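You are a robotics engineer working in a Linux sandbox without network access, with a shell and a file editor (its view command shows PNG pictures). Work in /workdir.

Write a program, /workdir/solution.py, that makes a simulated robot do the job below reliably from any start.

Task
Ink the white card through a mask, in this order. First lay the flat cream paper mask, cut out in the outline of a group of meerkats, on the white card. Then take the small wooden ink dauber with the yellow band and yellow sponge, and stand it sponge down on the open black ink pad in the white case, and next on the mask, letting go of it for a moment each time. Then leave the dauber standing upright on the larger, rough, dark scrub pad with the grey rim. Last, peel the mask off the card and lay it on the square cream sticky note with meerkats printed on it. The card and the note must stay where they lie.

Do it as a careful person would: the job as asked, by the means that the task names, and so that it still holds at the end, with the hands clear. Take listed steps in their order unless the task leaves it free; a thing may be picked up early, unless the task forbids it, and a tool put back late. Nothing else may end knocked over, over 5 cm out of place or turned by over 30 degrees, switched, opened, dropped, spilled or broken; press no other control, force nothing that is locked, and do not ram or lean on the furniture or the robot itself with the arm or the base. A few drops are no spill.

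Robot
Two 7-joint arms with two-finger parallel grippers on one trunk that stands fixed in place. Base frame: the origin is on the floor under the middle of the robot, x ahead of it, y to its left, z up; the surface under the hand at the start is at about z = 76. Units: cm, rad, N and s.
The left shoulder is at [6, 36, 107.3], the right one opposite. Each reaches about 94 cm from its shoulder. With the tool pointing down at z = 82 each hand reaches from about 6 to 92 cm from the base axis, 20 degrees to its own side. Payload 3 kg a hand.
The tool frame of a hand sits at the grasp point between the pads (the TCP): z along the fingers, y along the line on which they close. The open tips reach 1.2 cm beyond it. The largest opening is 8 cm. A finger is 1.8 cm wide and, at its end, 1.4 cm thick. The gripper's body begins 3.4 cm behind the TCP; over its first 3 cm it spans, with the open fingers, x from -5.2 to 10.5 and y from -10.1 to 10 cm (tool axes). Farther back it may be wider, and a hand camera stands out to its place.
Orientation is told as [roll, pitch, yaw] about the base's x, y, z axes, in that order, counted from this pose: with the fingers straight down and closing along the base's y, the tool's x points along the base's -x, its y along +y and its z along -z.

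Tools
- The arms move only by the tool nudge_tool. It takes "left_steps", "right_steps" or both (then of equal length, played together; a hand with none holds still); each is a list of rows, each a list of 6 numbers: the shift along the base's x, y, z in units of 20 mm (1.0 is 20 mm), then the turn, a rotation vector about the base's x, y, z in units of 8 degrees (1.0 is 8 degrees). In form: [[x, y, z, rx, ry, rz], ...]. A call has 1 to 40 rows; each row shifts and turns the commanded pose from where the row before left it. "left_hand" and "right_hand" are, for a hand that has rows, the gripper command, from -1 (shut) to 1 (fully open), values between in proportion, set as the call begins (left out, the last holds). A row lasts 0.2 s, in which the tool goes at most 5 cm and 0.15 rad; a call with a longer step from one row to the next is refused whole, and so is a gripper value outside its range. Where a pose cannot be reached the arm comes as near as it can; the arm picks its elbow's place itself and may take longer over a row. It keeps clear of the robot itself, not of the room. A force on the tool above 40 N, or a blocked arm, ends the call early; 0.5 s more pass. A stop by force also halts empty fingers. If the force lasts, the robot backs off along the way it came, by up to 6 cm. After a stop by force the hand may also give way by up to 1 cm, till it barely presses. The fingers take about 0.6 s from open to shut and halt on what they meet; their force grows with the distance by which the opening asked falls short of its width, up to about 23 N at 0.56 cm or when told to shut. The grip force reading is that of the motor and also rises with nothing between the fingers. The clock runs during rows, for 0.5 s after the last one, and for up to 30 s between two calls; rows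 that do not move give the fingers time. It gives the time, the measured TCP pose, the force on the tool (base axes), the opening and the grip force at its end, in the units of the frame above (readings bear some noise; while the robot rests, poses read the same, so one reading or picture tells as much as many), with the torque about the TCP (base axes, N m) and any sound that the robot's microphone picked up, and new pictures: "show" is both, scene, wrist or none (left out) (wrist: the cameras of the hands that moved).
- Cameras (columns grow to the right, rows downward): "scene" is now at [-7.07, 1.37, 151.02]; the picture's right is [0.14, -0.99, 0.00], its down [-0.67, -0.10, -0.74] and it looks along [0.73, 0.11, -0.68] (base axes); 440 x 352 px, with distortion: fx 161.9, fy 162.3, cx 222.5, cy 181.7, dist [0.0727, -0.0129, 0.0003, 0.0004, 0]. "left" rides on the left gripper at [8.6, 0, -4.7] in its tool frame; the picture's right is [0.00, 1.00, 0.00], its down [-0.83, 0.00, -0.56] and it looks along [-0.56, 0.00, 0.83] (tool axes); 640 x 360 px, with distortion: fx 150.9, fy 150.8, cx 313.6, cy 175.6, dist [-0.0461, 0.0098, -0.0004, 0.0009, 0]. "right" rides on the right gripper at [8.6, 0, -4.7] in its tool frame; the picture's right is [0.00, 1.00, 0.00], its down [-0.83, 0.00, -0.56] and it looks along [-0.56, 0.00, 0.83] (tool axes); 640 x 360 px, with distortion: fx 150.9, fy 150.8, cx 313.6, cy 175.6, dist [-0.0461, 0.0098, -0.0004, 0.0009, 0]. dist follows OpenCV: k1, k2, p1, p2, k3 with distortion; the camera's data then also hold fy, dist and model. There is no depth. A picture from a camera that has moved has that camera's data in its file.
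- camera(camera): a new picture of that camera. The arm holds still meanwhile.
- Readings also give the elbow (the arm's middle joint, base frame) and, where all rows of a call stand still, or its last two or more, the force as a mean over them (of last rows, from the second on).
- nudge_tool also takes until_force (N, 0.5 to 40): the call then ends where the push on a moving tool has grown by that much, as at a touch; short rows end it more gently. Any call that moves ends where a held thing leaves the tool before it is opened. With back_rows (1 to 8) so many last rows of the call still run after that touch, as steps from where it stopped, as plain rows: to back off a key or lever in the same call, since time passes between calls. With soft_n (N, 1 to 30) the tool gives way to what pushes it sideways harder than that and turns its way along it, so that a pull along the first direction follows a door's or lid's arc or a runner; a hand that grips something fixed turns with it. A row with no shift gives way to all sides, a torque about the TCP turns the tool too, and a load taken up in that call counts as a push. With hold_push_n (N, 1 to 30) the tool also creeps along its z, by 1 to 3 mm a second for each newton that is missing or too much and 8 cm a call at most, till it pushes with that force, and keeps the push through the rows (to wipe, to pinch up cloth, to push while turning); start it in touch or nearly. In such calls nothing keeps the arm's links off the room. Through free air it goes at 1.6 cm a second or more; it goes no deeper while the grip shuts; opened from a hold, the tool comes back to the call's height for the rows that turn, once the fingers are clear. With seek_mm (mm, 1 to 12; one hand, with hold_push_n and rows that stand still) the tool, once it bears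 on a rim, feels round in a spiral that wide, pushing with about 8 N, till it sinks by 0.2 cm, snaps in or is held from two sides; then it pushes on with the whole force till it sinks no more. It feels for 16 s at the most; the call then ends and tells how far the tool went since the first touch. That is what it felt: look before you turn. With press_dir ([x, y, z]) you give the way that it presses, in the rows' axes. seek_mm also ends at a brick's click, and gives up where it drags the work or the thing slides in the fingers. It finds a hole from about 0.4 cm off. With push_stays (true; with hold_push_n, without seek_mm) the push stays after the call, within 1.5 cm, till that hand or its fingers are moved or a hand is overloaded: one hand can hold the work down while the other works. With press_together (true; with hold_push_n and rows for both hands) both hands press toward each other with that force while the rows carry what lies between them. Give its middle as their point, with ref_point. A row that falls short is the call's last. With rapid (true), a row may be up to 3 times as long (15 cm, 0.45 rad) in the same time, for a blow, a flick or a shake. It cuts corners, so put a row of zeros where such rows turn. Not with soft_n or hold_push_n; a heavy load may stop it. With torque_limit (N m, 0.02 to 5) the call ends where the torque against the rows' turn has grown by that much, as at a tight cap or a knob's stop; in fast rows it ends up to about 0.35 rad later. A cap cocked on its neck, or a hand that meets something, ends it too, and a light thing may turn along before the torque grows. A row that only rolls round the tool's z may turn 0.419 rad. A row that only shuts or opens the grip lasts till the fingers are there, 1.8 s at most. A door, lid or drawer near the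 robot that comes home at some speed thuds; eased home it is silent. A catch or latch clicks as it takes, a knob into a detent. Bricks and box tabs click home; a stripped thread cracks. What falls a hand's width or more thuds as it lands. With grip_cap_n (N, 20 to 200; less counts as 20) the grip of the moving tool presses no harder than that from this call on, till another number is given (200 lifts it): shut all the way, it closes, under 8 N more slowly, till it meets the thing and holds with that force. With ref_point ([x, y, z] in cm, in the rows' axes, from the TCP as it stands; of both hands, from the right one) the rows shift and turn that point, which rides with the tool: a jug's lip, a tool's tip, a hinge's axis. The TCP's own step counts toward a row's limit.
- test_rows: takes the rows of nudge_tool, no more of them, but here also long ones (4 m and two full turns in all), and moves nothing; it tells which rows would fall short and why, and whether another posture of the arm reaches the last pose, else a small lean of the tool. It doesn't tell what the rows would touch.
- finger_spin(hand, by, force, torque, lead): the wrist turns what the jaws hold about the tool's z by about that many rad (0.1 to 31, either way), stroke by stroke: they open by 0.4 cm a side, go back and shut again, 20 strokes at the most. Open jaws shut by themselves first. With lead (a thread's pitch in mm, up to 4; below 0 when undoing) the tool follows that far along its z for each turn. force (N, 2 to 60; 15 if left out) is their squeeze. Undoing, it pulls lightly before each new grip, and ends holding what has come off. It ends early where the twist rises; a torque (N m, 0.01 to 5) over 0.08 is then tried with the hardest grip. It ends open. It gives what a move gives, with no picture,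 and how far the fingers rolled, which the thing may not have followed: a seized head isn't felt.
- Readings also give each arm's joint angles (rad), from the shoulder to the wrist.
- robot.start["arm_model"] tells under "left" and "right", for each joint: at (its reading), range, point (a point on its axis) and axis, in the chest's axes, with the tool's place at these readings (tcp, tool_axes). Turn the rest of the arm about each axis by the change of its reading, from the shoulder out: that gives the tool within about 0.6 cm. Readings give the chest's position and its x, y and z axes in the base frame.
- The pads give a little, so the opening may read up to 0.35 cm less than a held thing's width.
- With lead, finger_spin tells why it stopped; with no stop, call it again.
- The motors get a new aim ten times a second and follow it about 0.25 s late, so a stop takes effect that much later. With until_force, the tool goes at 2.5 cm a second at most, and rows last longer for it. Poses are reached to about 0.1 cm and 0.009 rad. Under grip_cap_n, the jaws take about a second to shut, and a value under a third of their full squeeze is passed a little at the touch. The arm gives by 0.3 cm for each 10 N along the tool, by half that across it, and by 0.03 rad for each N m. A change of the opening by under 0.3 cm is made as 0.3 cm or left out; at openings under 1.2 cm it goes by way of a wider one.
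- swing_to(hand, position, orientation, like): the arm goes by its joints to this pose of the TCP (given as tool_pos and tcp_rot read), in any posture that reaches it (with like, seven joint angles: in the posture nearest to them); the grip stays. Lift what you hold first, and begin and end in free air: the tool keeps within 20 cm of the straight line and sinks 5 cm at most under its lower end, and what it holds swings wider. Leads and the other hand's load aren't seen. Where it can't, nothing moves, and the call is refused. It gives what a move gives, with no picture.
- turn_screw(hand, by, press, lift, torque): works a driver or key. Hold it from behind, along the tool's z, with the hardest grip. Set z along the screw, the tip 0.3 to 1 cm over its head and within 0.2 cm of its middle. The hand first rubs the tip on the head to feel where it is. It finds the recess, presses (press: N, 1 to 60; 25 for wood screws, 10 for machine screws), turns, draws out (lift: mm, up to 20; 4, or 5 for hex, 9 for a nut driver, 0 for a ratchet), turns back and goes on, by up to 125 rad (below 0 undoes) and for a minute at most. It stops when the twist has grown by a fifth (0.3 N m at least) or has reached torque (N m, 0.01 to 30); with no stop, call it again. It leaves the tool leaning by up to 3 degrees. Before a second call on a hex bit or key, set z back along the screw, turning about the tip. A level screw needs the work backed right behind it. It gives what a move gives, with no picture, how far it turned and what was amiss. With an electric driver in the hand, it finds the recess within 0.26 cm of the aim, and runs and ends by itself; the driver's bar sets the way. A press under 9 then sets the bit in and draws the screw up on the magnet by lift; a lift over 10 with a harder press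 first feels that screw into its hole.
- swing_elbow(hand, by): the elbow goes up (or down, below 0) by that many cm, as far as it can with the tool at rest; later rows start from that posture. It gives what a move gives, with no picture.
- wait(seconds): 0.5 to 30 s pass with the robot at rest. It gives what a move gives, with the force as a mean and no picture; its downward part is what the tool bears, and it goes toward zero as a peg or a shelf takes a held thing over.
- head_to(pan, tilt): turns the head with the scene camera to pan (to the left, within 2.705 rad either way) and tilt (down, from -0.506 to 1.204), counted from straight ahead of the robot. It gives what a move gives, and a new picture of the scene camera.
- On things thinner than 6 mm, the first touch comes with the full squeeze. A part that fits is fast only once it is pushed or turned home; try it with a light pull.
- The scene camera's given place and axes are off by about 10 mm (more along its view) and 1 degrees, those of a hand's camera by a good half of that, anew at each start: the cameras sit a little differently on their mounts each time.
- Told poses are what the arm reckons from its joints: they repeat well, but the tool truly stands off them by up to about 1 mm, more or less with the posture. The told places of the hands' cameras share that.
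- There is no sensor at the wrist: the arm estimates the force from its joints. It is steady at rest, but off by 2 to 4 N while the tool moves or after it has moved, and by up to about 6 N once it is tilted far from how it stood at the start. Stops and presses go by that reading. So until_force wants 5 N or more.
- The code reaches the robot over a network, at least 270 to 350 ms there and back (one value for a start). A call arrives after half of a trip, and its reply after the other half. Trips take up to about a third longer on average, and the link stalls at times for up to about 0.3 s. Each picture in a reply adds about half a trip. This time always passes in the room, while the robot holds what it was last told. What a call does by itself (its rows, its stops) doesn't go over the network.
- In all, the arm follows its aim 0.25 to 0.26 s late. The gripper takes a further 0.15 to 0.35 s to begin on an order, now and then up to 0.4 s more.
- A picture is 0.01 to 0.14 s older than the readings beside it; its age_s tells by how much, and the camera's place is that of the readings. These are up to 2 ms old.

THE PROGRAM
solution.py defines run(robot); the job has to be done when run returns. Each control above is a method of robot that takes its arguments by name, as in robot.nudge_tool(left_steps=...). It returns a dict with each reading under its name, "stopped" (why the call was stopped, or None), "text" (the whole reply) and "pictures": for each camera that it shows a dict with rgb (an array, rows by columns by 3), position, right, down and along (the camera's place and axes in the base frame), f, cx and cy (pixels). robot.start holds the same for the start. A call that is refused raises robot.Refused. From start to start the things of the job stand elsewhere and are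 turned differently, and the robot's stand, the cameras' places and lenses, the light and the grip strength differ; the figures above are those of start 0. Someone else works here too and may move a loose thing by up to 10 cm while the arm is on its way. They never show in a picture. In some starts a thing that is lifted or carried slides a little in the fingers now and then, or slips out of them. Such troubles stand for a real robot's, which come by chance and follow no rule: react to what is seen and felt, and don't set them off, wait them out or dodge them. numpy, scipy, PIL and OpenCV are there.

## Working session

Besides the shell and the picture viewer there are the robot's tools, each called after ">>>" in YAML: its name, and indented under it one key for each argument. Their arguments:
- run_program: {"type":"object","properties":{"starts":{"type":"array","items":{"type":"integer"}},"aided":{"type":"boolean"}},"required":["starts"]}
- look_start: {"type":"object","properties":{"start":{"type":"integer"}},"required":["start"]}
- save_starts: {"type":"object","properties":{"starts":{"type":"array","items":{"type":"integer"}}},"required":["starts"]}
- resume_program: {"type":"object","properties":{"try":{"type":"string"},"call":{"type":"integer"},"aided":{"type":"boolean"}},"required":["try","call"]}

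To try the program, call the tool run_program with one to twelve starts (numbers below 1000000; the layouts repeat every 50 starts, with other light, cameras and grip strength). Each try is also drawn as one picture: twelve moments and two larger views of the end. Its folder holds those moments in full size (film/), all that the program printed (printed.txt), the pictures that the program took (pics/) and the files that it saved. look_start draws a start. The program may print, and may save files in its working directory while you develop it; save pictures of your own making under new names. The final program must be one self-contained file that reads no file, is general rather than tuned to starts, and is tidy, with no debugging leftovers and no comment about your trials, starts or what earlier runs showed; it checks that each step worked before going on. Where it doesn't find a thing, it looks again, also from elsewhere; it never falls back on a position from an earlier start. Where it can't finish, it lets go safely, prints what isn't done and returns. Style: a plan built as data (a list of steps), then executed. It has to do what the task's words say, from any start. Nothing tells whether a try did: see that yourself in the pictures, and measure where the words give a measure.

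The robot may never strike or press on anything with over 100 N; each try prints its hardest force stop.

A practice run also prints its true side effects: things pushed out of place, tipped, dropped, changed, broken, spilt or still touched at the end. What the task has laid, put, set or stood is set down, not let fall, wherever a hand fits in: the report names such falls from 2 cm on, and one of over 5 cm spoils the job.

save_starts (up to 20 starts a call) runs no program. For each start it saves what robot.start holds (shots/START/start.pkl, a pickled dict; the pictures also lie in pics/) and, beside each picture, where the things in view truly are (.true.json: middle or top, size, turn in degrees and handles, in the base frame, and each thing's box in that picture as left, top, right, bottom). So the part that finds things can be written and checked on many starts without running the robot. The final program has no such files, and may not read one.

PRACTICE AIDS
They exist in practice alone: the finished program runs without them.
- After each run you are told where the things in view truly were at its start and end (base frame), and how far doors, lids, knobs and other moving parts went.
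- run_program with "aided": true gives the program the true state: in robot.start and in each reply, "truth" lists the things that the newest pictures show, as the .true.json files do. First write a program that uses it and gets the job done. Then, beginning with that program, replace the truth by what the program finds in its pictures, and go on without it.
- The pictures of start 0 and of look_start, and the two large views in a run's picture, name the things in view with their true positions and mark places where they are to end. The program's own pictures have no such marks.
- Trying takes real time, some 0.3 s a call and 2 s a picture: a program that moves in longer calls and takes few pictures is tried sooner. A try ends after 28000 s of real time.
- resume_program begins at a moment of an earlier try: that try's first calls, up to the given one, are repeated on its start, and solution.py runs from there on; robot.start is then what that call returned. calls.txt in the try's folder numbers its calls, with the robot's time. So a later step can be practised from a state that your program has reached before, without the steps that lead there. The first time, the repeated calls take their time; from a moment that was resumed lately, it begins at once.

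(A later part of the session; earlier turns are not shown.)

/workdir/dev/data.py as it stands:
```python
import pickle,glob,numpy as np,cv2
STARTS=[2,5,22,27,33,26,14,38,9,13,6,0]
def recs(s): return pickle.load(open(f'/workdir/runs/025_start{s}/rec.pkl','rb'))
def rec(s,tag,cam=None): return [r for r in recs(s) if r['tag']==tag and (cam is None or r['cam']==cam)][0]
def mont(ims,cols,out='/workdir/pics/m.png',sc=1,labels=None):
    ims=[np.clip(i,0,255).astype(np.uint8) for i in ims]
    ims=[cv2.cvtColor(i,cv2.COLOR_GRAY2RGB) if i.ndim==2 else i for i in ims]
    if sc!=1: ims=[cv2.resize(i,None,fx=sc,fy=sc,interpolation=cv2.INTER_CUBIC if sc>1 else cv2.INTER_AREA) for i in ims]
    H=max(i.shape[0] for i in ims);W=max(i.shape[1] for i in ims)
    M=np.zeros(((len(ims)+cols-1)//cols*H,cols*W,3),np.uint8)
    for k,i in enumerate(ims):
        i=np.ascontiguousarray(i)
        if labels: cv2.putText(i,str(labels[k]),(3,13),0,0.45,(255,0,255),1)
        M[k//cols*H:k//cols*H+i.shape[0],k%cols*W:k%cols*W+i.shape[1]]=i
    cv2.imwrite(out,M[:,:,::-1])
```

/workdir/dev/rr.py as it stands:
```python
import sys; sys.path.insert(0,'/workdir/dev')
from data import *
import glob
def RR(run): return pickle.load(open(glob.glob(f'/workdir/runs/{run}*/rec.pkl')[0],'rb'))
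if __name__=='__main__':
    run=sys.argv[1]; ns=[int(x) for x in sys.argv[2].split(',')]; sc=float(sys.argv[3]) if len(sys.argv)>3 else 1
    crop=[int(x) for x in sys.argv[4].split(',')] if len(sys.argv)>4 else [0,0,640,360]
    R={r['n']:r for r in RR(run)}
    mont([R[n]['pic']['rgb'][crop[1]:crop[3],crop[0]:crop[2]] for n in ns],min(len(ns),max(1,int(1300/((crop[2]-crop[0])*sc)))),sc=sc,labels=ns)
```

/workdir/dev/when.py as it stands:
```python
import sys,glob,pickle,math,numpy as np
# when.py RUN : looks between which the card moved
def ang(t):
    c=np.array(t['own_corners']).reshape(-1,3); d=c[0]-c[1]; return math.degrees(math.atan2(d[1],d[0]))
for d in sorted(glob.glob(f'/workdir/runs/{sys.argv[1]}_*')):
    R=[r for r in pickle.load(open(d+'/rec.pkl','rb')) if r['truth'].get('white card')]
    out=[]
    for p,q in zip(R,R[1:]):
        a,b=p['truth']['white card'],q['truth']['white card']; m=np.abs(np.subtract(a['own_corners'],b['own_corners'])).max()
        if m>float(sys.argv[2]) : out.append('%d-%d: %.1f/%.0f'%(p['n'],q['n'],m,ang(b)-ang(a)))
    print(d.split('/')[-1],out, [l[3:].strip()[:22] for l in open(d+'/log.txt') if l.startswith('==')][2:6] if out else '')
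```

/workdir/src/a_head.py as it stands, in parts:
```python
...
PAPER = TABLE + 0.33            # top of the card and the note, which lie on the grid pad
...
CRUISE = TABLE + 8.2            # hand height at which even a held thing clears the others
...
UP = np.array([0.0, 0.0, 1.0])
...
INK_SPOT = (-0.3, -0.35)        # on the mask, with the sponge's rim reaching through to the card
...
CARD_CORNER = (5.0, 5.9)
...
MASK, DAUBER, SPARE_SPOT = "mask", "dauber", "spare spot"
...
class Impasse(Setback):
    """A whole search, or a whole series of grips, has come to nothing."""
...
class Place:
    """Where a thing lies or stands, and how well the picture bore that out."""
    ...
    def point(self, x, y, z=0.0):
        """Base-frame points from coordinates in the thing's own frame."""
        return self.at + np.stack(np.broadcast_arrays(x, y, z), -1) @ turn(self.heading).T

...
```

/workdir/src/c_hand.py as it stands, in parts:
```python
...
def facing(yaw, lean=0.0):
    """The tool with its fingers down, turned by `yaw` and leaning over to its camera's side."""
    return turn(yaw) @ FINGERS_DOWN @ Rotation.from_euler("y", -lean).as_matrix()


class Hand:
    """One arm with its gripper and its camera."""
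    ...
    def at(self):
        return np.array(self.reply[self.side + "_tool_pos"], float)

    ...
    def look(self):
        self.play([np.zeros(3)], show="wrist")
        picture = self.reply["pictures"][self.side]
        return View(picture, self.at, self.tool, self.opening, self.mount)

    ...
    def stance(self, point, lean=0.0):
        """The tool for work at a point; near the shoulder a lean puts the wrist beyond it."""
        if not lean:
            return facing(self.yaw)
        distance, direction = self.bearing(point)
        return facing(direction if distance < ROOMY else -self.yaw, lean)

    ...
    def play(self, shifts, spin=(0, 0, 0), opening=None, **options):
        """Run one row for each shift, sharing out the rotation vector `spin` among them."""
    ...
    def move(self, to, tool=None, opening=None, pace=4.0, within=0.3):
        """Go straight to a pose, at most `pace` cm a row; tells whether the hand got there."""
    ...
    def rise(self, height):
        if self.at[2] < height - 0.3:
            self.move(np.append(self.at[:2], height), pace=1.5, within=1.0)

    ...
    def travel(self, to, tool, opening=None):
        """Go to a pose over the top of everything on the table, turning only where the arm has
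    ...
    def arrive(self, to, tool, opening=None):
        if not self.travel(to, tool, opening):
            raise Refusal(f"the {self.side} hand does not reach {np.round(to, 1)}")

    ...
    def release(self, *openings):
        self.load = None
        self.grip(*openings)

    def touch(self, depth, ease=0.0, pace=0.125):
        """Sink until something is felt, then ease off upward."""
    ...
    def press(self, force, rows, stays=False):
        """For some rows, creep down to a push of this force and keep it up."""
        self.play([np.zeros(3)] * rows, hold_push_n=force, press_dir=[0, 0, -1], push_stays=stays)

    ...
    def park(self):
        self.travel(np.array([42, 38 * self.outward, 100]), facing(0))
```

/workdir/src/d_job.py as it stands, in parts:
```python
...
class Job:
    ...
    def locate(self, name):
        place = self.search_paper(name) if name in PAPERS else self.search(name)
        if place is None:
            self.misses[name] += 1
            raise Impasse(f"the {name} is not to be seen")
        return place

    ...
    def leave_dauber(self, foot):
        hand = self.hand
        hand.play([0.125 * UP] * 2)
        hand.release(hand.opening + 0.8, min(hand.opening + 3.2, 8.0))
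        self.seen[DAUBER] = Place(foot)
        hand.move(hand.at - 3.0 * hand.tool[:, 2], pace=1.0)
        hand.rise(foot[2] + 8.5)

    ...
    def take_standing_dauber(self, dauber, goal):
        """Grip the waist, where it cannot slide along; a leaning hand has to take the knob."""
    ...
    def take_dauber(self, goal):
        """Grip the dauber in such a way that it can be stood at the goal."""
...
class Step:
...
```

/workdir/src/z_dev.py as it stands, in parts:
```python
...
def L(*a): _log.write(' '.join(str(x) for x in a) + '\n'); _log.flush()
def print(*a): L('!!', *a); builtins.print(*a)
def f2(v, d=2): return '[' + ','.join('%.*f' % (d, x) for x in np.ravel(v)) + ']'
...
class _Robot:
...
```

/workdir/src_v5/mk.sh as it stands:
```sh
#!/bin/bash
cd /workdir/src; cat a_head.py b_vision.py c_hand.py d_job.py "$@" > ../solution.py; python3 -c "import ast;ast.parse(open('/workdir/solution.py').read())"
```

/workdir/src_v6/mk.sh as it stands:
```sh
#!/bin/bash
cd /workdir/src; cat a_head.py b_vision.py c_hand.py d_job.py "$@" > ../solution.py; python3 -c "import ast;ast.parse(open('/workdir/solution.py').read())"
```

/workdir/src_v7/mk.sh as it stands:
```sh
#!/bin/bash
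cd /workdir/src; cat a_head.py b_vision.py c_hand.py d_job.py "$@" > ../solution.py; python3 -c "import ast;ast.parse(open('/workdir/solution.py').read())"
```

```bash
cd /workdir; ls runs/092_start117/film; python3 dev/rr.py 092_start117 64,83,147,168 1.0 0,0,640,360; for r in 069 070 073 076 081; do python3 dev/when.py $r 0.5 | grep -v '\[\] $' | cut -c1-100; done
```

```text
00_0s.png
01_40s.png
02_68s.png
03_102s.png
04_149s.png
05_187s.png
06_263s.png
07_326s.png
08_452s.png
09_620s.png
10_690s.png
11_786s.png
069_start63 ['134-146: 1.0/-5'] ['69 stand the dauber on', '106 stand the dauber o', '149 leave the 
069_start64 ['111-121: 0.6/-0'] ['73 stand the dauber on', '105 stand the dauber o', '216 leave the 
069_start65 ['108-117: 0.8/3', '119-141: 1.2/-2', '144-152: 1.1/1', '155-178: 1.8/0', '256-267: 0.7/
069_start69 ['158-169: 0.6/-2'] ['100 stand the dauber o', '127 stand the dauber o', '172 leave the 
069_start70 ['79-91: 3.2/-15', '160-171: 1.2/1', '171-173: 1.2/-1', '173-194: 1.8/1', '197-206: 0.6/
073_start77 ['60-80: 1.0/-5'] ['80 stand the dauber on', '107 stand the dauber o', '220 leave the da
073_start78 ['134-154: 0.7/3'] ['77 stand the dauber on', '109 stand the dauber o', '154 leave the d
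081_start106 ['156-176: 2.5/12'] ['101 stand the dauber o', '129 stand the dauber o', '176 leave the
081_start107 ['249-259: 0.6/3'] ['78 stand the dauber on', '110 stand the dauber o', '156 leave the 
```

View /workdir/pics/m.png

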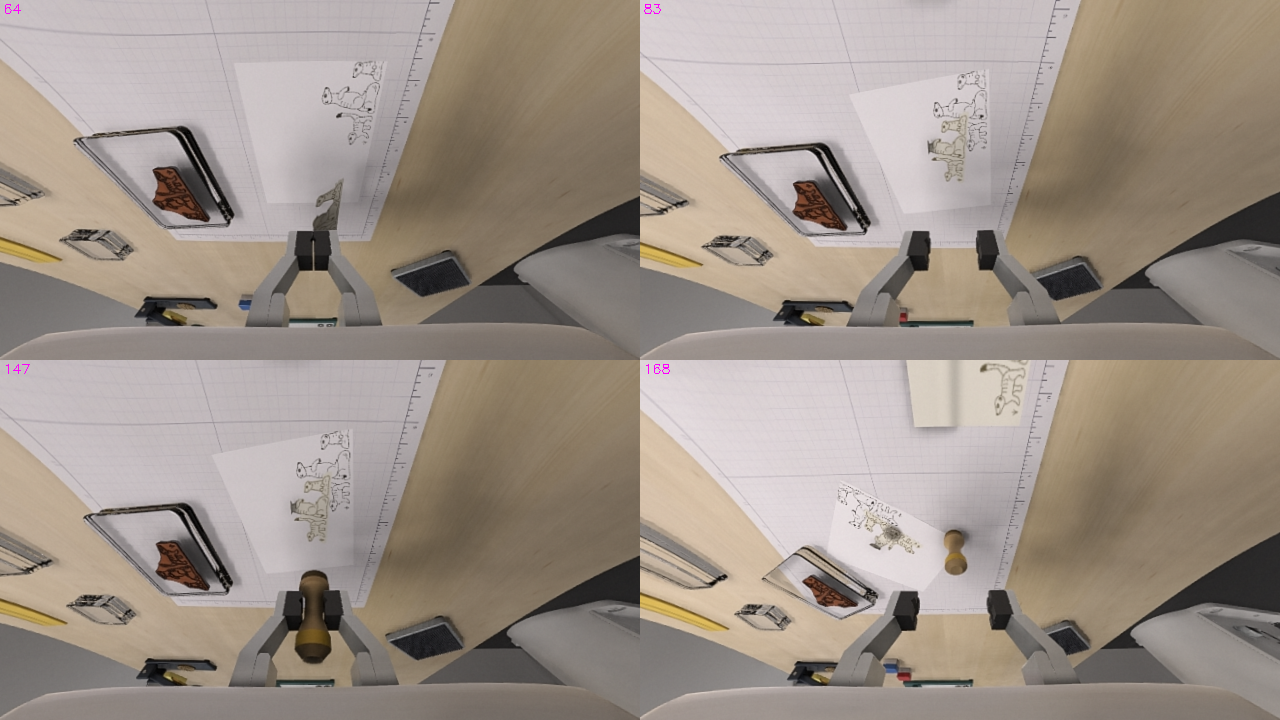

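```bash
cd /workdir; cat > /tmp/pr2.py <<'EOF'

def card():
    t = _truth['white stamped card']; c = np.array(t['own_corners']); d = c[0] - c[1]
    return '%s %.0f z%s' % (f2(c[:, :2].mean(0), 1), math.degrees(math.atan2(d[1], d[0])) - 90, f2(c[:, 2], 1))
def _go(robot):
    h = Hand(robot, 'right'); h.load = DAUBER
    def st(tag):
        h.look(); r = h.reply
        builtins.print(tag, card(), 'R', f2(h.at), f2(r['right_contact_force'], 0), 'L', f2(r['left_tool_pos']), f2(r['left_contact_force'], 0))
    st('pin')
    for k in range(2): robot.wait(seconds=3); st('wait')
    h.move(np.array([54.9, 8.92, 80.73]), pace=1.5); st('over')
    h.touch(2.4); st('touch')
    for k in range(4): h.press(10, 4); st('press')
    h.play([0.125 * UP] * 2); st('ease')
    h.release(2.1); st('open')
    h.release(4.5); st('open')
    robot.wait(seconds=3); st('wait')
def run(robot): _go(_Robot(robot))
EOF
cd src; ./mk.sh z_dev.py /tmp/pr2.py
```

```text
(no output)
```

>>> resume_program:
  try: "092_start117"
  call: 154
  aided: true

```text
start 117: the program ran to its end; ended at 371 s after 25 calls; force stops 0; side effects: card is still touched; picture: runs/093_start117/film.png
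truly, at the start (base frame, cm): flat meerkat mask middle [41.4, 5.0, 76.0], its own corners [[40.0, 8.4, 76.0], [40.0, 1.6, 76.0], [43.9, 3.8, 76.0], [44.1, 4.9, 76.0]], 100% lying open; white stamped card middle [55.9, 10.5, 76.3], its own corners [[50.8, 16.9, 76.3], [50.8, 4.2, 76.3], [61.0, 4.2, 76.3], [61.0, 16.9, 76.3]], 100% lying open; yellow ink dauber middle [29.0, -28.8, 78.5], turned 145.0 degrees; black ink pad middle [69.3, -11.2, 77.7], turned -84.0 degrees; stamp scrub pad middle [33.2, 36.9, 76.7], turned -49.0 degrees; stamped sticky note middle [53.8, -4.3, 76.5], its own corners [[50.0, -0.5, 76.3], [50.0, -8.1, 76.3], [57.6, -8.1, 76.8], [57.5, -0.5, 76.8]], 100% lying open; lid of the red ink pad middle [64.7, -40.0, 77.7], turned to -0.0 degrees (shut 0.0, open 170.0); red ink pad middle [65.0, -40.0, 76.7], turned -90.0 degrees; ink pad lid middle [69.3, -11.2, 76.7], turned -84.0 degrees; cream card middle [51.5, -41.0, 76.0], its own corners [[47.5, -36.0, 76.0], [48.1, -46.4, 76.0], [55.5, -46.1, 76.0], [54.9, -35.6, 76.0]], 100% lying open; wooden sun stamp middle [82.5, -37.0, 77.2], turned -86.0 degrees; meerkat stamp middle [69.1, 14.4, 78.3], turned -87.0 degrees; birthday cling stamp middle [87.5, -18.0, 76.2], turned -88.0 degrees; wooden tree stamp middle [82.5, -44.8, 77.2], turned -96.0 degrees; lid of the blue ink pad middle [64.7, -55.0, 77.7], turned to -0.0 degrees (shut 0.0, open 170.0); grid paper pad middle [61.7, 2.9, 76.1], turned -90.0 degrees
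truly, at the end (base frame, cm): flat meerkat mask middle [55.2, 9.2, 76.4], its own corners [[53.9, 12.7, 76.4], [53.7, 5.9, 76.4], [57.0, 8.0, 77.0], [57.0, 9.1, 76.9]], 100% lying open; white stamped card middle [56.7, 10.2, 76.3], its own corners [[50.7, 15.7, 76.3], [52.5, 3.2, 76.3], [62.6, 4.6, 76.3], [60.8, 17.2, 76.3]], 100% lying open; yellow ink dauber middle [55.1, 9.2, 78.9], turned 39.0 degrees; black ink pad middle [69.3, -11.2, 77.7], turned -84.0 degrees; stamp scrub pad middle [33.2, 36.9, 76.7], turned -49.0 degrees; stamped sticky note middle [53.8, -4.3, 76.5], its own corners [[50.0, -0.5, 76.3], [50.1, -8.1, 76.3], [57.6, -8.1, 76.8], [57.5, -0.5, 76.8]], 100% lying open; meerkat stamp middle [69.1, 14.4, 78.3], turned -87.0 degrees; large acrylic block middle [69.8, 13.9, 77.1], turned -86.0 degrees; grid paper pad middle [61.7, 2.9, 76.1], turned -90.0 degrees; ink pad lid middle [69.3, -11.2, 76.7], turned -84.0 degrees; small acrylic block middle [87.0, 25.0, 76.8], turned -95.0 degrees; long acrylic block middle [88.0, 11.0, 76.8], turned -87.0 degrees; blue cap middle [71.0, 48.0, 77.6], turned -90.0 degrees; blue ink cube middle [71.0, 48.0, 76.8], turned -90.0 degrees; red cap middle [69.0, 55.0, 77.6], turned -90.0 degrees; red ink cube middle [69.0, 55.0, 76.8], turned -90.0 degrees
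truly, parts that move: lid of the red ink pad turns from 0 (shut) to 170 (open) degrees: -0 at the start, -0 to -0 on the way, -0 at the end; lid of the blue ink pad turns from 0 (shut) to 170 (open) degrees: -0 at the start, -0 to -0 on the way, -0 at the end
pin [56.7,10.2] 8 z[76.3,76.3,76.3,76.3] R [54.93,8.90,84.19] [1,-1,-2] L [60.76,16.42,77.93] [-1,-0,6]
wait [56.7,10.2] 8 z[76.3,76.3,76.3,76.3] R [54.93,8.89,84.19] [1,-1,-2] L [60.76,16.42,77.93] [-2,-0,6]
wait [56.7,10.2] 8 z[76.3,76.3,76.3,76.3] R [54.93,8.89,84.19] [1,-1,-2] L [60.76,16.42,77.93] [-1,-0,6]
over [56.7,10.2] 8 z[76.3,76.3,76.3,76.3] R [54.91,8.93,80.75] [2,-1,0] L [60.76,16.42,77.93] [-2,-0,6]
touch [56.7,10.2] 8 z[76.3,76.3,76.3,76.3] R [54.94,8.93,79.16] [0,-0,-2] L [60.76,16.43,77.93] [-1,-0,6]
press [56.7,10.2] 8 z[76.3,76.4,76.3,76.3] R [55.06,9.11,79.06] [1,-0,9] L [60.76,16.42,77.93] [-1,-0,6]
press [56.7,10.1] 9 z[76.3,76.4,76.3,76.3] R [55.04,9.09,79.05] [2,0,9] L [60.75,16.41,77.93] [-1,-0,6]
press [56.7,10.1] 8 z[76.3,76.4,76.3,76.3] R [55.05,9.07,79.05] [2,-0,9] L [60.74,16.40,77.93] [-1,-1,6]
press [56.7,10.1] 8 z[76.3,76.4,76.3,76.3] R [55.04,9.06,79.04] [1,-1,10] L [60.74,16.40,77.93] [-2,-1,6]
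ease [56.7,10.1] 8 z[76.3,76.3,76.3,76.3] R [55.05,9.06,79.06] [2,-1,7] L [60.74,16.41,77.93] [-2,-1,6]
open [56.7,10.2] 8 z[76.3,76.3,76.3,76.3] R [55.03,9.07,79.09] [2,0,-1] L [60.75,16.42,77.93] [-2,-1,6]
open [56.7,10.2] 8 z[76.3,76.3,76.3,76.3] R [55.03,9.07,79.09] [2,0,-1] L [60.75,16.42,77.93] [-2,-0,6]
wait [56.7,10.2] 8 z[76.3,76.3,76.3,76.3] R [55.03,9.07,79.09] [2,0,-1] L [60.75,16.42,77.93] [-2,-0,6]
```

```bash
cd /workdir; for r in runs/0[4-8]*; do f=$r/solution.py; [ -f $f ] || continue; echo "$(basename $r | cut -c1-3) $(grep -hE 'helper\.(arrive|travel|press|touch|move)|^CARD_CORNER|^PIN|near_finger_low =|hand.press\(' $f | sed 's/^ *//' | tr '\n' ';' | cut -c1-330)"; done | sort -u -k1,1 | awk '{k=$0; sub(/^[0-9]+ /,"",k); if(k!=p)print; p=k}'
```

```text
040 if not helper.travel(card.point(-1.0, 5.4 * helper.outward, 2.5),;helper.touch(1.8);
041 CARD_CORNER = (5.0, 5.9);near_finger_low = Rotation.from_euler("y", -0.04).as_matrix();helper.arrive(card.point(*CARD_CORNER, 2.5), near_finger_low @ facing(-helper.yaw, -0.83), 1.2);helper.touch(1.8);
048 
052 CARD_CORNER = (5.0, 5.9);near_finger_low = Rotation.from_euler("y", -0.04).as_matrix();helper.arrive(card.point(*CARD_CORNER, 2.5), near_finger_low @ facing(-helper.yaw, -0.83), 1.2);helper.touch(1.8);
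053 
055 CARD_CORNER = (5.0, 5.9);near_finger_low = Rotation.from_euler("y", -0.04).as_matrix();helper.arrive(card.point(*CARD_CORNER, 2.5), near_finger_low @ facing(-helper.yaw, -0.83), 1.2);helper.touch(1.8);
062 CARD_CORNER = (5.0, 5.9);near_finger_low = Rotation.from_euler("y", -0.04).as_matrix();helper.arrive(card.point(*CARD_CORNER, 2.5), near_finger_low @ facing(-helper.yaw, -0.83), 1.2);helper.touch(1.8);near_finger_low = Rotation.from_euler("y", -0.04).as_matrix();helper.arrive(card.point(*CARD_CORNER, 2.5), near_finger_low @ faci
063 CARD_CORNER = (5.0, 5.9);near_finger_low = Rotation.from_euler("y", -0.04).as_matrix();helper.arrive(card.point(*CARD_CORNER, 2.5), near_finger_low @ facing(-helper.yaw, -0.83), 1.2);helper.touch(1.8);
064 CARD_CORNER = (5.0, 5.9);hand.press(8, 8);near_finger_low = Rotation.from_euler("y", -0.04).as_matrix();helper.arrive(card.point(*CARD_CORNER, 2.5), near_finger_low @ facing(-helper.yaw, -0.83), 1.2);helper.touch(1.8);helper.press(6, 6, stays=True);
065 CARD_CORNER = (5.0, 5.9);hand.press(10, 16);near_finger_low = Rotation.from_euler("y", -0.04).as_matrix();helper.arrive(card.point(*CARD_CORNER, 2.5), near_finger_low @ facing(-helper.yaw, -0.83), 1.2);helper.touch(1.8);helper.press(6, 6, stays=True);
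076 CARD_CORNER = (5.0, 5.9);hand.press(10, 16);near_finger_low = Rotation.from_euler("y", -0.04).as_matrix();helper.arrive(card.point(*CARD_CORNER, 2.5), tool, 1.2);helper.touch(1.8, pace=0.06);helper.press(6, 6, stays=True);
082 CARD_CORNER = (5.0, 5.9);hand.press(10, 16);near_finger_low = Rotation.from_euler("y", -0.04).as_matrix();helper.arrive(card.point(*CARD_CORNER, 2.5), tool, 1.2);helper.touch(1.8, pace=0.06);helper.press(6, 6, stays=True);hand.press(10, 16); s.append(_st(hand));
084 CARD_CORNER = (5.0, 5.9);hand.press(10, 16);near_finger_low = Rotation.from_euler("y", -0.04).as_matrix();helper.arrive(card.point(*CARD_CORNER, 2.5), tool, 1.2);helper.touch(1.8, pace=0.06);helper.press(6, 6, stays=True);
```

```bash
cd /workdir; ls -d runs/0[34]* runs/05[0-3]* | sed 's/runs\///' | tr '\n' ' '; f=$(ls -d runs/040* | head -1); grep -n -B8 -A10 'helper.travel(card.point' $f/solution.py | cut -c1-130; cat $f/printed.txt | cut -c1-200 | head -20; f=$(ls -d runs/041* | head -1); grep -n -B6 -A3 'near_finger_low =' $f/solution.py | cut -c1-130
```

```text
030_start0 030_start14 030_start2 030_start22 030_start33 030_start5 031_start0 032_start33 033_start14 034_start3 035_start0 036_start0 037_start0 037_start14 037_start3 037_start33 038_start0 039_start0 040_start3 041_start0 041_start3 041_start32 042_start14 042_start17 042_start2 042_start33 043_start17 043_start2 044_start17 045_start2 046_start2 047_start2 048_start17 049_start17 050_start2 051_start2 052_start52 052_start67 052_start82 052_start87 053_start52 749-
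750-    @contextlib.contextmanager
751-    def card_held_down(self):
752-        """Press the card down near its edge with the other hand, which leans far out of the way."""
753-        hand, helper, card = self.hand, self.helper, self.seen[CARD.name]
754-        aside = card.point(0, 9 * hand.outward, 8.5)
755-        hand.travel(aside, hand.tool)
756-        try:
757:            if not helper.travel(card.point(-1.0, 5.4 * helper.outward, 2.5),
758-                                 facing(-helper.yaw, -0.82), 0.0):
759-                raise Setback(f"the {helper.side} hand does not reach the card")
760-            helper.touch(1.8)
761-            helper.play([np.zeros(3)] * 6, hold_push_n=6, push_stays=True, press_dir=[0, 0, -1])
762-            yield
763-        finally:
764-            try:
765-                hand.travel(aside, hand.tool)
766-            finally:
767-                helper.park()
-1.6 29 -50:ok 0.1/0.01 -25:ok 0.1/0.01 0:ok 0.1/0.01 25:ok 0.1/0.00 [-1.5 -0.1  1.2  3.   0.4  0.1 -2.3]
-1.6 26 -50:ok 0.1/0.00 -25:ok 0.1/0.01 0:ok 0.1/0.01 25:ok 0.1/0.01 [-1.6 -0.8  1.7  3.   1.5  0.8 -3. ]
-1.6 23 -50:NO 4.0/0.00 -25:NO 3.8/0.00 0:NO 4.4/0.01 25:NO 7.5/0.01 [-1.2 -1.3  1.6  3.   1.6  1.3 -2.6]
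-1.6 20 -50:NO 6.9/0.00 -25:NO 6.4/0.01 0:NO 7.6/0.01 25:NO 11.7/0.00 [-1.  -1.3  1.6  3.   1.6  1.2 -2.5]
0.0 29 -50:ok 0.1/0.00 -25:ok 0.0/0.01 0:ok 0.0/0.00 25:ok 0.1/0.01 [-1.6 -1.3  1.7  2.9  1.7  1.2 -1.4]
0.0 26 -50:ok 0.1/0.00 -25:ok 0.1/0.00 0:ok 0.1/0.01 25:ok 0.1/0.00 [-1.5 -1.2  1.7  3.   1.7  1.2 -1.4]
0.0 23 -50:NO 4.0/0.11 -25:NO 3.8/0.10 0:NO 4.4/0.11 25:NO 7.5/0.20 [-1.2 -1.2  1.6  3.   1.6  1.2 -1.3]
0.0 20 -50:NO 6.8/0.22 -25:NO 6.4/0.22 0:NO 7.5/0.23 25:NO 11.5/0.33 [-1.  -1.3  1.6  3.   1.6  1.3 -1.2]
787-    def card_held_down(self):
788-        """Press the card's corner down with a finger of the other hand, which leans far back."""
789-        hand, helper, card = self.hand, self.helper, self.locate(CARD.name)
790-        aside = card.point(-3, 9 * hand.outward, 8.5)
791-        hand.travel(aside, hand.tool)
792-        try:
793:            near_finger_low = Rotation.from_euler("y", -0.04).as_matrix()
794-            helper.arrive(card.point(*CARD_CORNER, 2.5), near_finger_low @ facing(-helper.yaw, -0.83), 1.2)
795-            helper.touch(1.8)
796-            helper.play([np.zeros(3)] * 6, hold_push_n=6, push_stays=True, press_dir=[0, 0, -1])
```

```bash
cd /workdir; cat > /tmp/pr2.py <<'EOF'

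def card():
    t = _truth['white stamped card']; c = np.array(t['own_corners']); d = c[0] - c[1]
    return '%s %.0f z%s' % (f2(c[:, :2].mean(0), 1), math.degrees(math.atan2(d[1], d[0])) - 90, f2(c[:, 2], 1))
def _go(robot):
    h = Hand(robot, 'right')
    for k in range(4):
        r = robot.camera(camera='right')
        builtins.print(r['clock'], card(), 'R', f2(r['right_tool_pos']), f2(r['right_contact_force'], 0), 'L', f2(r['left_tool_pos']), f2(r['left_contact_force'], 0))
def run(robot): _go(_Robot(robot))
EOF
cd src; ./mk.sh z_dev.py /tmp/pr2.py
```

```text
(no output)
```

>>> resume_program:
  try: "092_start117"
  call: 156
  aided: true

```text
start 117: the program crashed; ended at 331 s after 1 calls; force stops 0; side effects: yellow dauber is still touched; card is still touched; picture: runs/094_start117/film.png
truly, at the start (base frame, cm): flat meerkat mask middle [41.4, 5.0, 76.0], its own corners [[40.0, 8.4, 76.0], [40.0, 1.6, 76.0], [43.9, 3.8, 76.0], [44.1, 4.9, 76.0]], 100% lying open; white stamped card middle [55.9, 10.5, 76.3], its own corners [[50.8, 16.9, 76.3], [50.8, 4.2, 76.3], [61.0, 4.2, 76.3], [61.0, 16.9, 76.3]], 100% lying open; yellow ink dauber middle [29.0, -28.8, 78.5], turned 145.0 degrees; black ink pad middle [69.3, -11.2, 77.7], turned -84.0 degrees; stamp scrub pad middle [33.2, 36.9, 76.7], turned -49.0 degrees; stamped sticky note middle [53.8, -4.3, 76.5], its own corners [[50.0, -0.5, 76.3], [50.0, -8.1, 76.3], [57.6, -8.1, 76.8], [57.5, -0.5, 76.8]], 100% lying open; lid of the red ink pad middle [64.7, -40.0, 77.7], turned to -0.0 degrees (shut 0.0, open 170.0); red ink pad middle [65.0, -40.0, 76.7], turned -90.0 degrees; ink pad lid middle [69.3, -11.2, 76.7], turned -84.0 degrees; cream card middle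 [51.5, -41.0, 76.0], its own corners [[47.5, -36.0, 76.0], [48.1, -46.4, 76.0], [55.5, -46.1, 76.0], [54.9, -35.6, 76.0]], 100% lying open; wooden sun stamp middle [82.5, -37.0, 77.2], turned -86.0 degrees; meerkat stamp middle [69.1, 14.4, 78.3], turned -87.0 degrees; birthday cling stamp middle [87.5, -18.0, 76.2], turned -88.0 degrees; wooden tree stamp middle [82.5, -44.8, 77.2], turned -96.0 degrees; lid of the blue ink pad middle [64.7, -55.0, 77.7], turned to -0.0 degrees (shut 0.0, open 170.0); grid paper pad middle [61.7, 2.9, 76.1], turned -90.0 degrees
truly, at the end (base frame, cm): flat meerkat mask middle [56.5, 8.8, 76.4], its own corners [[54.6, 11.9, 76.4], [55.6, 5.2, 76.4], [58.5, 7.9, 77.0], [58.3, 8.9, 76.9]], 100% lying open; white stamped card middle [57.8, 9.9, 76.3], its own corners [[50.9, 14.4, 76.3], [54.9, 2.3, 76.3], [64.6, 5.5, 76.3], [60.6, 17.6, 76.3]], 100% lying open; yellow ink dauber middle [54.9, 9.1, 78.9], turned 39.0 degrees; black ink pad middle [69.3, -11.2, 77.7], turned -84.0 degrees; stamp scrub pad middle [33.2, 36.9, 76.7], turned -49.0 degrees; stamped sticky note middle [53.8, -4.3, 76.5], its own corners [[50.0, -0.5, 76.3], [50.1, -8.1, 76.3], [57.6, -8.1, 76.8], [57.5, -0.5, 76.8]], 100% lying open; meerkat stamp middle [69.2, 14.4, 78.3], turned -87.0 degrees; large acrylic block middle [69.8, 13.9, 77.1], turned -86.0 degrees; grid paper pad middle [61.7, 2.9, 76.1], turned -90.0 degrees; ink pad lid middle [69.3, -11.2, 76.7], turned -84.0 degrees; small acrylic block middle [87.0, 25.0, 76.8], turned -95.0 degrees; long acrylic block middle [88.0, 11.0, 76.8], turned -87.0 degrees; grass cling stamp middle [87.6, -1.0, 76.2], turned -84.0 degrees; blue cap middle [71.0, 48.0, 77.6], turned -90.0 degrees; star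 cling stamp middle [87.6, -8.5, 76.2], turned -100.0 degrees; red cap middle [69.0, 55.0, 77.6], turned -90.0 degrees
truly, parts that move: lid of the red ink pad turns from 0 (shut) to 170 (open) degrees: -0 at the start, -0 to -0 on the way, -0 at the end; lid of the blue ink pad turns from 0 (shut) to 170 (open) degrees: -0 at the start, -0 to -0 on the way, -0 at the end
Traceback (most recent call last):
  File "solution.py", line 1170, in run
    def run(robot): _go(_Robot(robot))
                    ~~~^^^^^^^^^^^^^^^
  File "solution.py", line 1169, in _go
    builtins.print(r['clock'], card(), 'R', f2(r['right_tool_pos']), f2(r['right_contact_force'], 0), 'L', f2(r['left_tool_pos']), f2(r['left_contact_force'], 0))
                   ~^^^^^^^^^
KeyError: 'clock'
```

```bash
cd /workdir; for r in 038_start0 039_start0; do echo "## $r"; awk '/^def run\(robot\)/{n=NR} {l[NR]=$0} END{for(i=n;i<=NR;i++)print l[i]}' runs/$r/solution.py | tail -22 | cut -c1-190; cut -c1-170 runs/$r/printed.txt | head -14; done; grep -c . runs/039_start0/log.txt; grep -h "card_held_down" -c runs/037_start0/solution.py runs/039_start0/solution.py
```

```text
## 038_start0
def run(robot):
    R=Hand(robot,'right'); Lh=Hand(robot,'left')
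    R.travel((62.0,-16,88),facing(math.pi/2),1.4)
    tool=facing(math.pi/2,-0.82)
    Lh.travel((62,8,85.1),tool,0.0); Lh.go(np.array([62,0,85.1]),tool)
    for dz in (-0.2,1,2.5,4,5.5,7.5):
        out=[]
        for dx in (-7,-5,-3,-1,1,3,5):
            R.move(np.array([62+dx,-10.5,85.1+dz]),facing(math.pi/2))
            R.play([(0,0.25,0)]*30+[(0,0,0)]*2,until_force=6)
            out.append('%.1f%s'%(-R.at[1],' ' if R.reply['stopped'] else '*'))
            R.move(np.array([62+dx,-10.5,85.1+dz]))
        print('%4.1f:'%dz,' '.join(out))
-0.2: 5.2  5.3  5.3  5.3  5.0  4.3  3.0*
 1.0: 3.0* 3.0* 3.4  3.5  3.1* 3.1* 3.0*
 2.5: 3.1* 3.0* 3.1* 4.4  3.5  3.1* 3.1*
 4.0: 3.1* 3.0* 3.0* 3.9  3.5  3.1* 3.0*
 5.5: 3.1* 3.0* 3.0* 3.1* 3.1* 3.2* 3.0*
 7.5: 3.0* 3.0* 3.1* 2.9* 3.0* 3.0* 3.0*
## 039_start0
def run(robot):
    R=Hand(robot,'right'); Lh=Hand(robot,'left')
    R.travel((62.0,-16,88),facing(math.pi/2),1.4)
    for name,tool,lean in (('top47',facing(math.pi/2,-0.82),0),('top47',facing(math.pi/2,-0.82),0.2),('down25',facing(-math.pi/2,0.44),0)):
      R.move(np.array([62,-20,88.]),facing(math.pi/2))
      Lh.travel((62,12,88.1),tool,0.0); Lh.go(np.array([62,0,85.1]),tool)
      print(name,lean)
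      for dz in (-0.2,1,2.5,4,6):
        out=[]
        for dx in (-7,-4,-1,2,5):
            R.move(np.array([62+dx,-10.5,85.1+dz]),facing(math.pi/2,lean))
            Lh.reply=R.reply; Lh.move(np.array([62,0,85.1]),tool,within=0.2)
            R.play([(0,0.25,0)]*28+[(0,0,0)]*2,until_force=5)
            l=np.array(R.reply['left_tool_pos'])
            out.append('%.1f%s(%.1f)'%(l[1]-R.at[1],' ' if R.reply['stopped'] else '*',l[1]))
            R.move(np.array([62+dx,-10.5,85.1+dz]))
        print('%4.1f:'%dz,' '.join(out))
top47 0
-0.2: 5.9 (0.3) 6.4 (0.2) 7.0 (0.2) 6.8 (0.2) 5.1 (0.2)
 1.0: 5.5 (0.2) 6.1 (0.1) 6.5 (0.2) 6.3 (0.3) 4.8 (0.2)
 2.5: 5.1 (0.2) 5.2 (0.1) 7.9 (0.3) 7.9 (0.1) 4.5 (0.2)
 4.0: 4.8 (0.3) 4.7 (0.2) 8.0 (0.2) 8.0 (0.1) 4.7 (0.2)
 6.0: 4.6 (0.3) 4.6 (0.2) 7.9 (0.2) 7.8 (0.3) 4.5 (0.2)
top47 0.2
-0.2: 3.6*(0.0) 4.0 (0.2) 4.4 (0.3) 4.1 (0.3) 3.6*(-0.0)
 1.0: 3.6*(0.1) 3.7*(0.0) 4.3 (0.2) 4.2 (0.2) 3.5*(0.0)
 2.5: 3.4*(0.0) 3.5*(0.0) 6.5 (0.2) 6.4 (0.3) 3.6*(0.0)
 4.0: 3.6*(0.0) 3.6*(0.0) 6.8 (0.3) 6.9 (0.2) 3.5*(-0.0)
 6.0: 3.8*(0.1) 3.7*(0.1) 6.7 (0.1) 6.7 (0.3) 3.7*(0.1)
down25 0
-0.2: 5.3*(0.0) 5.1 (0.1) 7.9 (0.2) 7.8 (0.2) 5.1 (0.3)
2
2grep: runs/039_start0/log.txt: No such file or directory
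```

```bash
cd /workdir/src; cat > y_pin.py <<'EOF'

CARD_SPOT = (-0.7, -2.2)
def _card():
    c = np.array(_truth['white stamped card']['own_corners']); d = c[0] - c[1]
    return Place(np.append(c[:, :2].mean(0), PAPER), math.atan2(d[1], d[0]) - math.pi / 2), c[:, :2]
def _mask():
    c = np.array(_truth['flat meerkat mask']['own_corners']); d = c[0] - c[1]
    p = Place(np.append(c[:2, :2].mean(0), PAPER), math.atan2(d[1], d[0]) - math.pi / 2)
    return Place(p.point(1.4, 0), p.heading)
def _pin(job, wide):
    helper, card = job.helper, _card()[0]
    if wide:
        helper.arrive(card.point(0, 5.9, 2.5), facing(card.heading - helper.yaw, -0.83), 6.4)
        m0 = np.array(helper.reply['left_moment'])
        helper.touch(1.8, pace=0.06); m1 = np.array(helper.reply['left_moment']) - m0
        helper.press(10, 8, stays=True); m2 = np.array(helper.reply['left_moment']) - m0
        return 'm%.2f/%.2f' % (m1[1], m2[1])
    helper.arrive(card.point(*CARD_CORNER, 2.5), Rotation.from_euler("y", -0.04).as_matrix() @ facing(-helper.yaw, -0.83), 1.2)
    helper.touch(1.8, pace=0.06); helper.press(6, 6, stays=True)
    return ''
_rng = np.random.default_rng(1)
def _cycle(job, wide, grip):
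    global WAIST_GRIP
    WAIST_GRIP = grip
    hand, helper = job.hand, job.helper
    helper.reply = hand.reply
    dauber = job.locate(DAUBER)
    if dauber.fallen: job.take_dauber(job.seen[MASK])
    else: job.take_standing_dauber(dauber, job.seen[MASK])
    card = _card()[0]
    hand.travel(card.point(-3, -9, 8.5), facing(hand.yaw)); hand.look()
    card, c0 = _card()
    if abs(card.heading) > 0.6: raise Impasse('card gone')
    out = []
    try:
        out.append(_pin(job, wide))
        lean, height = job.grasp
        for k in range(4):
            foot = _mask().point(*(np.add(INK_SPOT, _rng.uniform(-0.2, 0.2, 2))))
            hand.arrive(foot + (height + 1.6) * UP, hand.stance(foot, lean)) if k == 0 else hand.move(foot + (height + 1.6) * UP, pace=1.0)
            tag = ''
            try: hand.touch(2.4); hand.press(10, 16)
            except Slip: raise
            except Setback as e: tag = '!40' if 'limit' in str(e) else '!?'
            if k < 3: hand.move(np.append(hand.at[:2], foot[2] + height + 1.6), pace=0.5)
            else: job.leave_dauber(foot)
            hand.look(); c1 = _card()[1]; out.append('%.1f%s' % (np.linalg.norm(c1 - c0, axis=1).max(), tag)); c0 = c1
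    finally:
        L('P', 'wide' if wide else 'one', grip, *out, 'h%.0f' % math.degrees(_card()[0].heading), 't%s' % _truth['yellow ink dauber']['tilt'])
        hand.rise(CRUISE - 1); hand.move(card.point(-3, -9, 8.5), pace=2.0, within=1.0); helper.park()
_run2 = run
def run(robot):
    global PLAN
    wide = robot.start['truth'] is not None and _WIDE
    PLAN = PLAN[:2] + [Step('go', 'right', _cycle, (_WIDE, g), 4) for g in (2.8, 4.0) * 4]
    _run2(robot)
_WIDE = True
EOF
./mk.sh z_dev.py y_pin.py
```

```text
(no output)
```

>>> run_program:
  starts: [117,108]
  aided: true

```text
start 117: the program ran to its end; ended at 533 s after 242 calls; force stops 4, the hardest at 56 N; side effects: card was pushed out of place; picture: runs/095_start117/film.png
truly, at the start (base frame, cm): flat meerkat mask middle [41.4, 5.0, 76.0], its own corners [[40.0, 8.4, 76.0], [40.0, 1.6, 76.0], [43.9, 3.8, 76.0], [44.1, 4.9, 76.0]], 100% lying open; white stamped card middle [55.9, 10.5, 76.3], its own corners [[50.8, 16.9, 76.3], [50.8, 4.2, 76.3], [61.0, 4.2, 76.3], [61.0, 16.9, 76.3]], 100% lying open; yellow ink dauber middle [29.0, -28.8, 78.5], turned 145.0 degrees; black ink pad middle [69.3, -11.2, 77.7], turned -84.0 degrees; stamp scrub pad middle [33.2, 36.9, 76.7], turned -49.0 degrees; stamped sticky note middle [53.8, -4.3, 76.5], its own corners [[50.0, -0.5, 76.3], [50.0, -8.1, 76.3], [57.6, -8.1, 76.8], [57.5, -0.5, 76.8]], 100% lying open; lid of the red ink pad middle [64.7, -40.0, 77.7], turned to -0.0 degrees (shut 0.0, open 170.0); red ink pad middle [65.0, -40.0, 76.7], turned -90.0 degrees; ink pad lid middle [69.3, -11.2, 76.7], turned -84.0 degrees; cream card middle [51.5, -41.0, 76.0], its own corners [[47.5, -36.0, 76.0], [48.1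, -46.4, 76.0], [55.5, -46.1, 76.0], [54.9, -35.6, 76.0]], 100% lying open; wooden sun stamp middle [82.5, -37.0, 77.2], turned -86.0 degrees; meerkat stamp middle [69.1, 14.4, 78.3], turned -87.0 degrees; birthday cling stamp middle [87.5, -18.0, 76.2], turned -88.0 degrees; wooden tree stamp middle [82.5, -44.8, 77.2], turned -96.0 degrees; lid of the blue ink pad middle [64.7, -55.0, 77.7], turned to -0.0 degrees (shut 0.0, open 170.0); grid paper pad middle [61.7, 2.9, 76.1], turned -90.0 degrees
truly, at the end (base frame, cm): flat meerkat mask middle [59.6, 10.7, 76.4], its own corners [[57.9, 13.9, 76.4], [58.5, 7.2, 76.4], [61.3, 9.6, 77.0], [61.3, 10.7, 77.0]], 100% lying open; white stamped card middle [60.6, 12.9, 76.3], its own corners [[55.3, 19.1, 76.3], [55.7, 6.4, 76.3], [65.8, 6.7, 76.3], [65.5, 19.4, 76.3]], 100% lying open; yellow ink dauber middle [29.1, -28.4, 78.5], turned 146.0 degrees; black ink pad middle [69.3, -11.2, 77.7], turned -84.0 degrees; stamp scrub pad middle [33.2, 36.9, 76.7], turned -49.0 degrees; stamped sticky note middle [53.8, -4.3, 76.5], its own corners [[50.0, -0.5, 76.3], [50.1, -8.1, 76.3], [57.6, -8.1, 76.8], [57.6, -0.5, 76.8]], 100% lying open; cream card middle [51.5, -41.0, 76.0], its own corners [[47.5, -36.0, 76.0], [48.1, -46.4, 76.0], [55.5, -46.1, 76.0], [54.9, -35.6, 76.0]], 100% lying open; blue card middle [51.0, -55.0, 76.0], its own corners [[47.7, -49.5, 76.0], [46.9, -60.0, 76.0], [54.3, -60.5, 76.0], [55.0, -50.0, 76.0]], 100% lying open; lid of the red ink pad middle [64.7, -40.0, 77.7], turned to -0.0 degrees (shut 0.0, open 170.0); red ink pad middle [65.0, -40.0, 76.7], turned -90.0 degrees; lid of the blue ink pad middle [64.7, -55.0, 77.7], turned to -0.0 degrees (shut 0.0, open 170.0); blue ink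 pad middle [65.0, -55.0, 76.7], turned -90.0 degrees; blue cap middle [71.0, 48.0, 77.6], turned -90.0 degrees; blue ink cube middle [71.0, 48.0, 76.8], turned -90.0 degrees; red cap middle [69.0, 55.0, 77.6], turned -90.0 degrees; disc magnet middle [51.3, 68.6, 77.4], turned -90.0 degrees
truly, parts that move: lid of the red ink pad turns from 0 (shut) to 170 (open) degrees: -0 at the start, -0 to -0 on the way, -0 at the end; lid of the blue ink pad turns from 0 (shut) to 170 (open) degrees: -0 at the start, -0 to -0 on the way, -0 at the end
go: the right hand was stopped in row 5 (right hand): the force on the tool passed its limit at 52 N (the readings are from after the stop) (hand on the other arm); the commanded pose is now the measured one
go: the right hand was stopped in row 5 (left hand): the force on the tool passed its limit at 48 N (the readings are from after the stop) (hand on the other arm); the commanded pose is now the measured one
go: the right hand was stopped in row 5 (right hand): the force on the tool passed its limit at 56 N (the readings are from after the stop) (hand on the other arm); the commanded pose is now the measured one
go: the right hand was stopped in row 5 (right hand): the force on the tool passed its limit at 48 N (the readings are from after the stop) (hand on the other arm); the commanded pose is now the measured one
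Not done: go; go; go; go; go; go; go; go

start 108: the program ran to its end; ended at 1066 s after 502 calls; force stops 1, the hardest at 40 N; side effects: none; picture: runs/095_start108/film.png
truly, at the start (base frame, cm): flat meerkat mask middle [41.4, 0.0, 76.0], its own corners [[40.0, 3.4, 76.0], [40.0, -3.4, 76.0], [43.9, -1.2, 76.0], [44.1, -0.1, 76.0]], 100% lying open; white stamped card middle [55.9, 5.5, 76.3], its own corners [[50.8, 11.9, 76.3], [50.8, -0.8, 76.3], [61.0, -0.8, 76.3], [61.0, 11.9, 76.3]], 100% lying open; yellow ink dauber middle [31.1, -10.2, 78.5], turned -77.0 degrees; black ink pad middle [69.3, -16.2, 77.7], turned -84.0 degrees; stamp scrub pad middle [39.8, 38.3, 76.7], turned 17.0 degrees; stamped sticky note middle [53.8, -9.3, 76.5], its own corners [[50.0, -5.5, 76.3], [50.0, -13.1, 76.3], [57.6, -13.1, 76.8], [57.5, -5.5, 76.8]], 100% lying open; ink pad lid middle [69.3, -16.2, 76.7], turned -84.0 degrees; lid of the red ink pad middle [64.7, -45.0, 77.7], turned to -0.0 degrees (shut 0.0, open 170.0); red ink pad middle [65.0, -45.0, 76.7], turned -90.0 degrees; meerkat stamp middle [69.1, 9.4, 78.3], turned -87.0 degrees; cream card middle [51.5, -46.0, 76.0], its own corners [[47.5, -41.0, 76.0], [48.1, -51.4, 76.0], [55.5, -51.1, 76.0], [54.9, -40.6, 76.0]], 100% lying open; blue cap middle [71.0, 43.0, 77.6], turned -90.0 degrees; blue ink cube middle [71.0, 43.0, 76.8], turned -90.0 degrees; large acrylic block middle [69.8, 8.9, 77.1], turned -86.0 degrees; grid paper pad middle [61.7, -2.1, 76.1], turned -90.0 degrees; wooden sun stamp middle [82.5, -42.0, 77.2], turned -86.0 degrees
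truly, at the end (base frame, cm): flat meerkat mask middle [55.0, 2.6, 76.4], its own corners [[53.6, 6.0, 76.4], [53.6, -0.8, 76.4], [56.8, 1.4, 77.0], [56.9, 2.5, 77.1]], 100% lying open; white stamped card middle [56.2, 5.0, 76.3], its own corners [[51.3, 11.5, 76.3], [50.8, -1.2, 76.3], [61.0, -1.6, 76.3], [61.5, 11.1, 76.3]], 100% lying open; yellow ink dauber middle [55.1, 2.5, 78.9], turned -79.0 degrees; black ink pad middle [69.4, -16.3, 77.7], turned -84.0 degrees; stamp scrub pad middle [39.8, 38.3, 76.7], turned 17.0 degrees; stamped sticky note middle [53.9, -9.4, 76.5], its own corners [[50.1, -5.6, 76.3], [50.1, -13.2, 76.3], [57.7, -13.2, 76.8], [57.6, -5.6, 76.8]], 100% lying open; cream card middle [51.5, -46.0, 76.0], its own corners [[47.5, -41.0, 76.0], [48.1, -51.4, 76.0], [55.5, -51.1, 76.0], [54.9, -40.6, 76.0]], 100% lying open; lid of the red ink pad middle [64.7, -45.0, 77.7], turned to -0.0 degrees (shut 0.0, open 170.0); red ink pad middle [65.0, -45.0, 76.7], turned -90.0 degrees; blue card middle [51.0, -60.0, 76.0], its own corners [[47.7, -54.5, 76.0], [46.9, -65.0, 76.0], [54.3, -65.5, 76.0], [55.0, -55.0, 76.0]], 100% lying open; disc magnet middle [51.3, 63.6, 77.4], turned -90.0 degrees; disc magnet middle [54.0, 63.6, 77.4], turned -90.0 degrees; blue cap middle [71.0, 43.0, 77.6], turned -90.0 degrees; red cap middle [69.0, 50.0, 77.6], turned -90.0 degrees; blue ink cube middle [71.0, 43.0, 76.8], turned -90.0 degrees; red ink cube middle [69.0, 50.0, 76.8], turned -90.0 degrees
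truly, parts that move: lid of the red ink pad turns from 0 (shut) to 170 (open) degrees: -0 at the start, -0 to -0 on the way, -0 at the end
go: the left hand was stopped in row 2 (left hand): the force on the tool passed its limit at 40 N (the readings are from after the stop); the commanded pose is now the measured one
```

```bash
cd /workdir; grep -h '^P ' runs/095*/log.txt; python3 dev/when.py 095 0.45 | cut -c1-200; grep -B3 -m1 'other arm' runs/095_start117/log.txt | sed 's/ q\[.*e\[[^]]*\]//' | cut -c1-100;  grep -B2 -m1 'limit at' runs/095_start108/log.txt | sed 's/ q\[.*e\[[^]]*\]//' | cut -c1-100
```

```text
P wide 2.8 m-0.04/0.18 0.1 0.0 0.1 0.1 h1 t0
P wide 4.0 m-0.23/-0.20 0.1 0.1 0.1 0.1 h0 t1
P wide 2.8 m-0.02/0.03 0.1 0.0 0.0 0.0 h1 t0
P wide 4.0 m0.08/0.08 0.1 0.0 0.1 0.1 h0 t1
P wide 2.8 m0.10/0.16 0.1 0.1 0.0 0.0 h0 t0
P wide 4.0 m-0.18/-0.04 0.1 0.1 0.0 0.1 h0 t0
P wide 2.8 m-0.13/-0.12 0.1 0.1 0.1 0.1 h0 t0
P wide 4.0 h0 t1
P wide 4.0 m0.19/0.22 0.0 0.1 0.1 0.1 h-3 t0
P wide 2.8 m0.07/0.32 h2 t35
P wide 2.8 m-0.19/-0.14 h2 t34
P wide 2.8 m0.13/0.22 h1 t35
P wide 2.8 m-0.02/-0.04 h2 t35
095_start108 ['438-457: 0.6/-2'] ['100 go', '146 go', '193 go', '239 go']
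095_start117 ['64-84: 0.6/1', '102-127: 1.1/0', '141-166: 1.3/0', '180-205: 1.2/-1'] ['84 go']
  .105 t220 l33 [56.18,16.33,77.90] [-0.005,0.829,1.588] F[1,-0,3] w6.38 g0 STOP stopped in row 18 (
  .106 t223 l8 [56.23,16.34,77.89] [-0.003,0.833,1.590] F[-0,0,10] w6.38 g0  
  .107 t226 r13 [53.97,4.87,84.52] [0.005,-0.007,0.030] F[-7,-3,1] w1.77 g34  
  .108 t228 r14 [52.82,6.31,83.95] [0.105,0.110,-0.236] F[-1,-2,-2] w1.77 g34 STOP stopped in row 5 
  .440 t929 l4 [56.42,11.03,78.86] [-0.002,0.829,1.571] F[-2,1,2] w6.37 g0  
  .441 t935 l33 [56.41,11.03,77.80] [0.000,0.829,1.572] F[-1,1,2] w6.37 g0 STOP stopped in row 22 (l
  .442 t936 l8 [56.49,11.00,77.85] [-0.003,0.831,1.569] F[-2,1,2] w6.37 g0 STOP stopped in row 2 (le
```

```bash
cd /workdir/src; python3 - <<'EOF'
s=open('y_pin.py').read()
s=s.replace("PLAN = PLAN[:2] + [Step('go', 'right', _cycle, (_WIDE, g), 4) for g in (2.8, 4.0) * 4]",
 "PLAN = PLAN[:3] + [Step('go', 'right', _cycle, (w, g), 4) for w, g in ((1, 2.8), (0, 2.8), (1, 4.0), (0, 4.0), (1, 2.95), (0, 2.95)) * 2]")
open('y_pin.py','w').write(s)
EOF
./mk.sh z_dev.py y_pin.py
```

```text
(no output)
```

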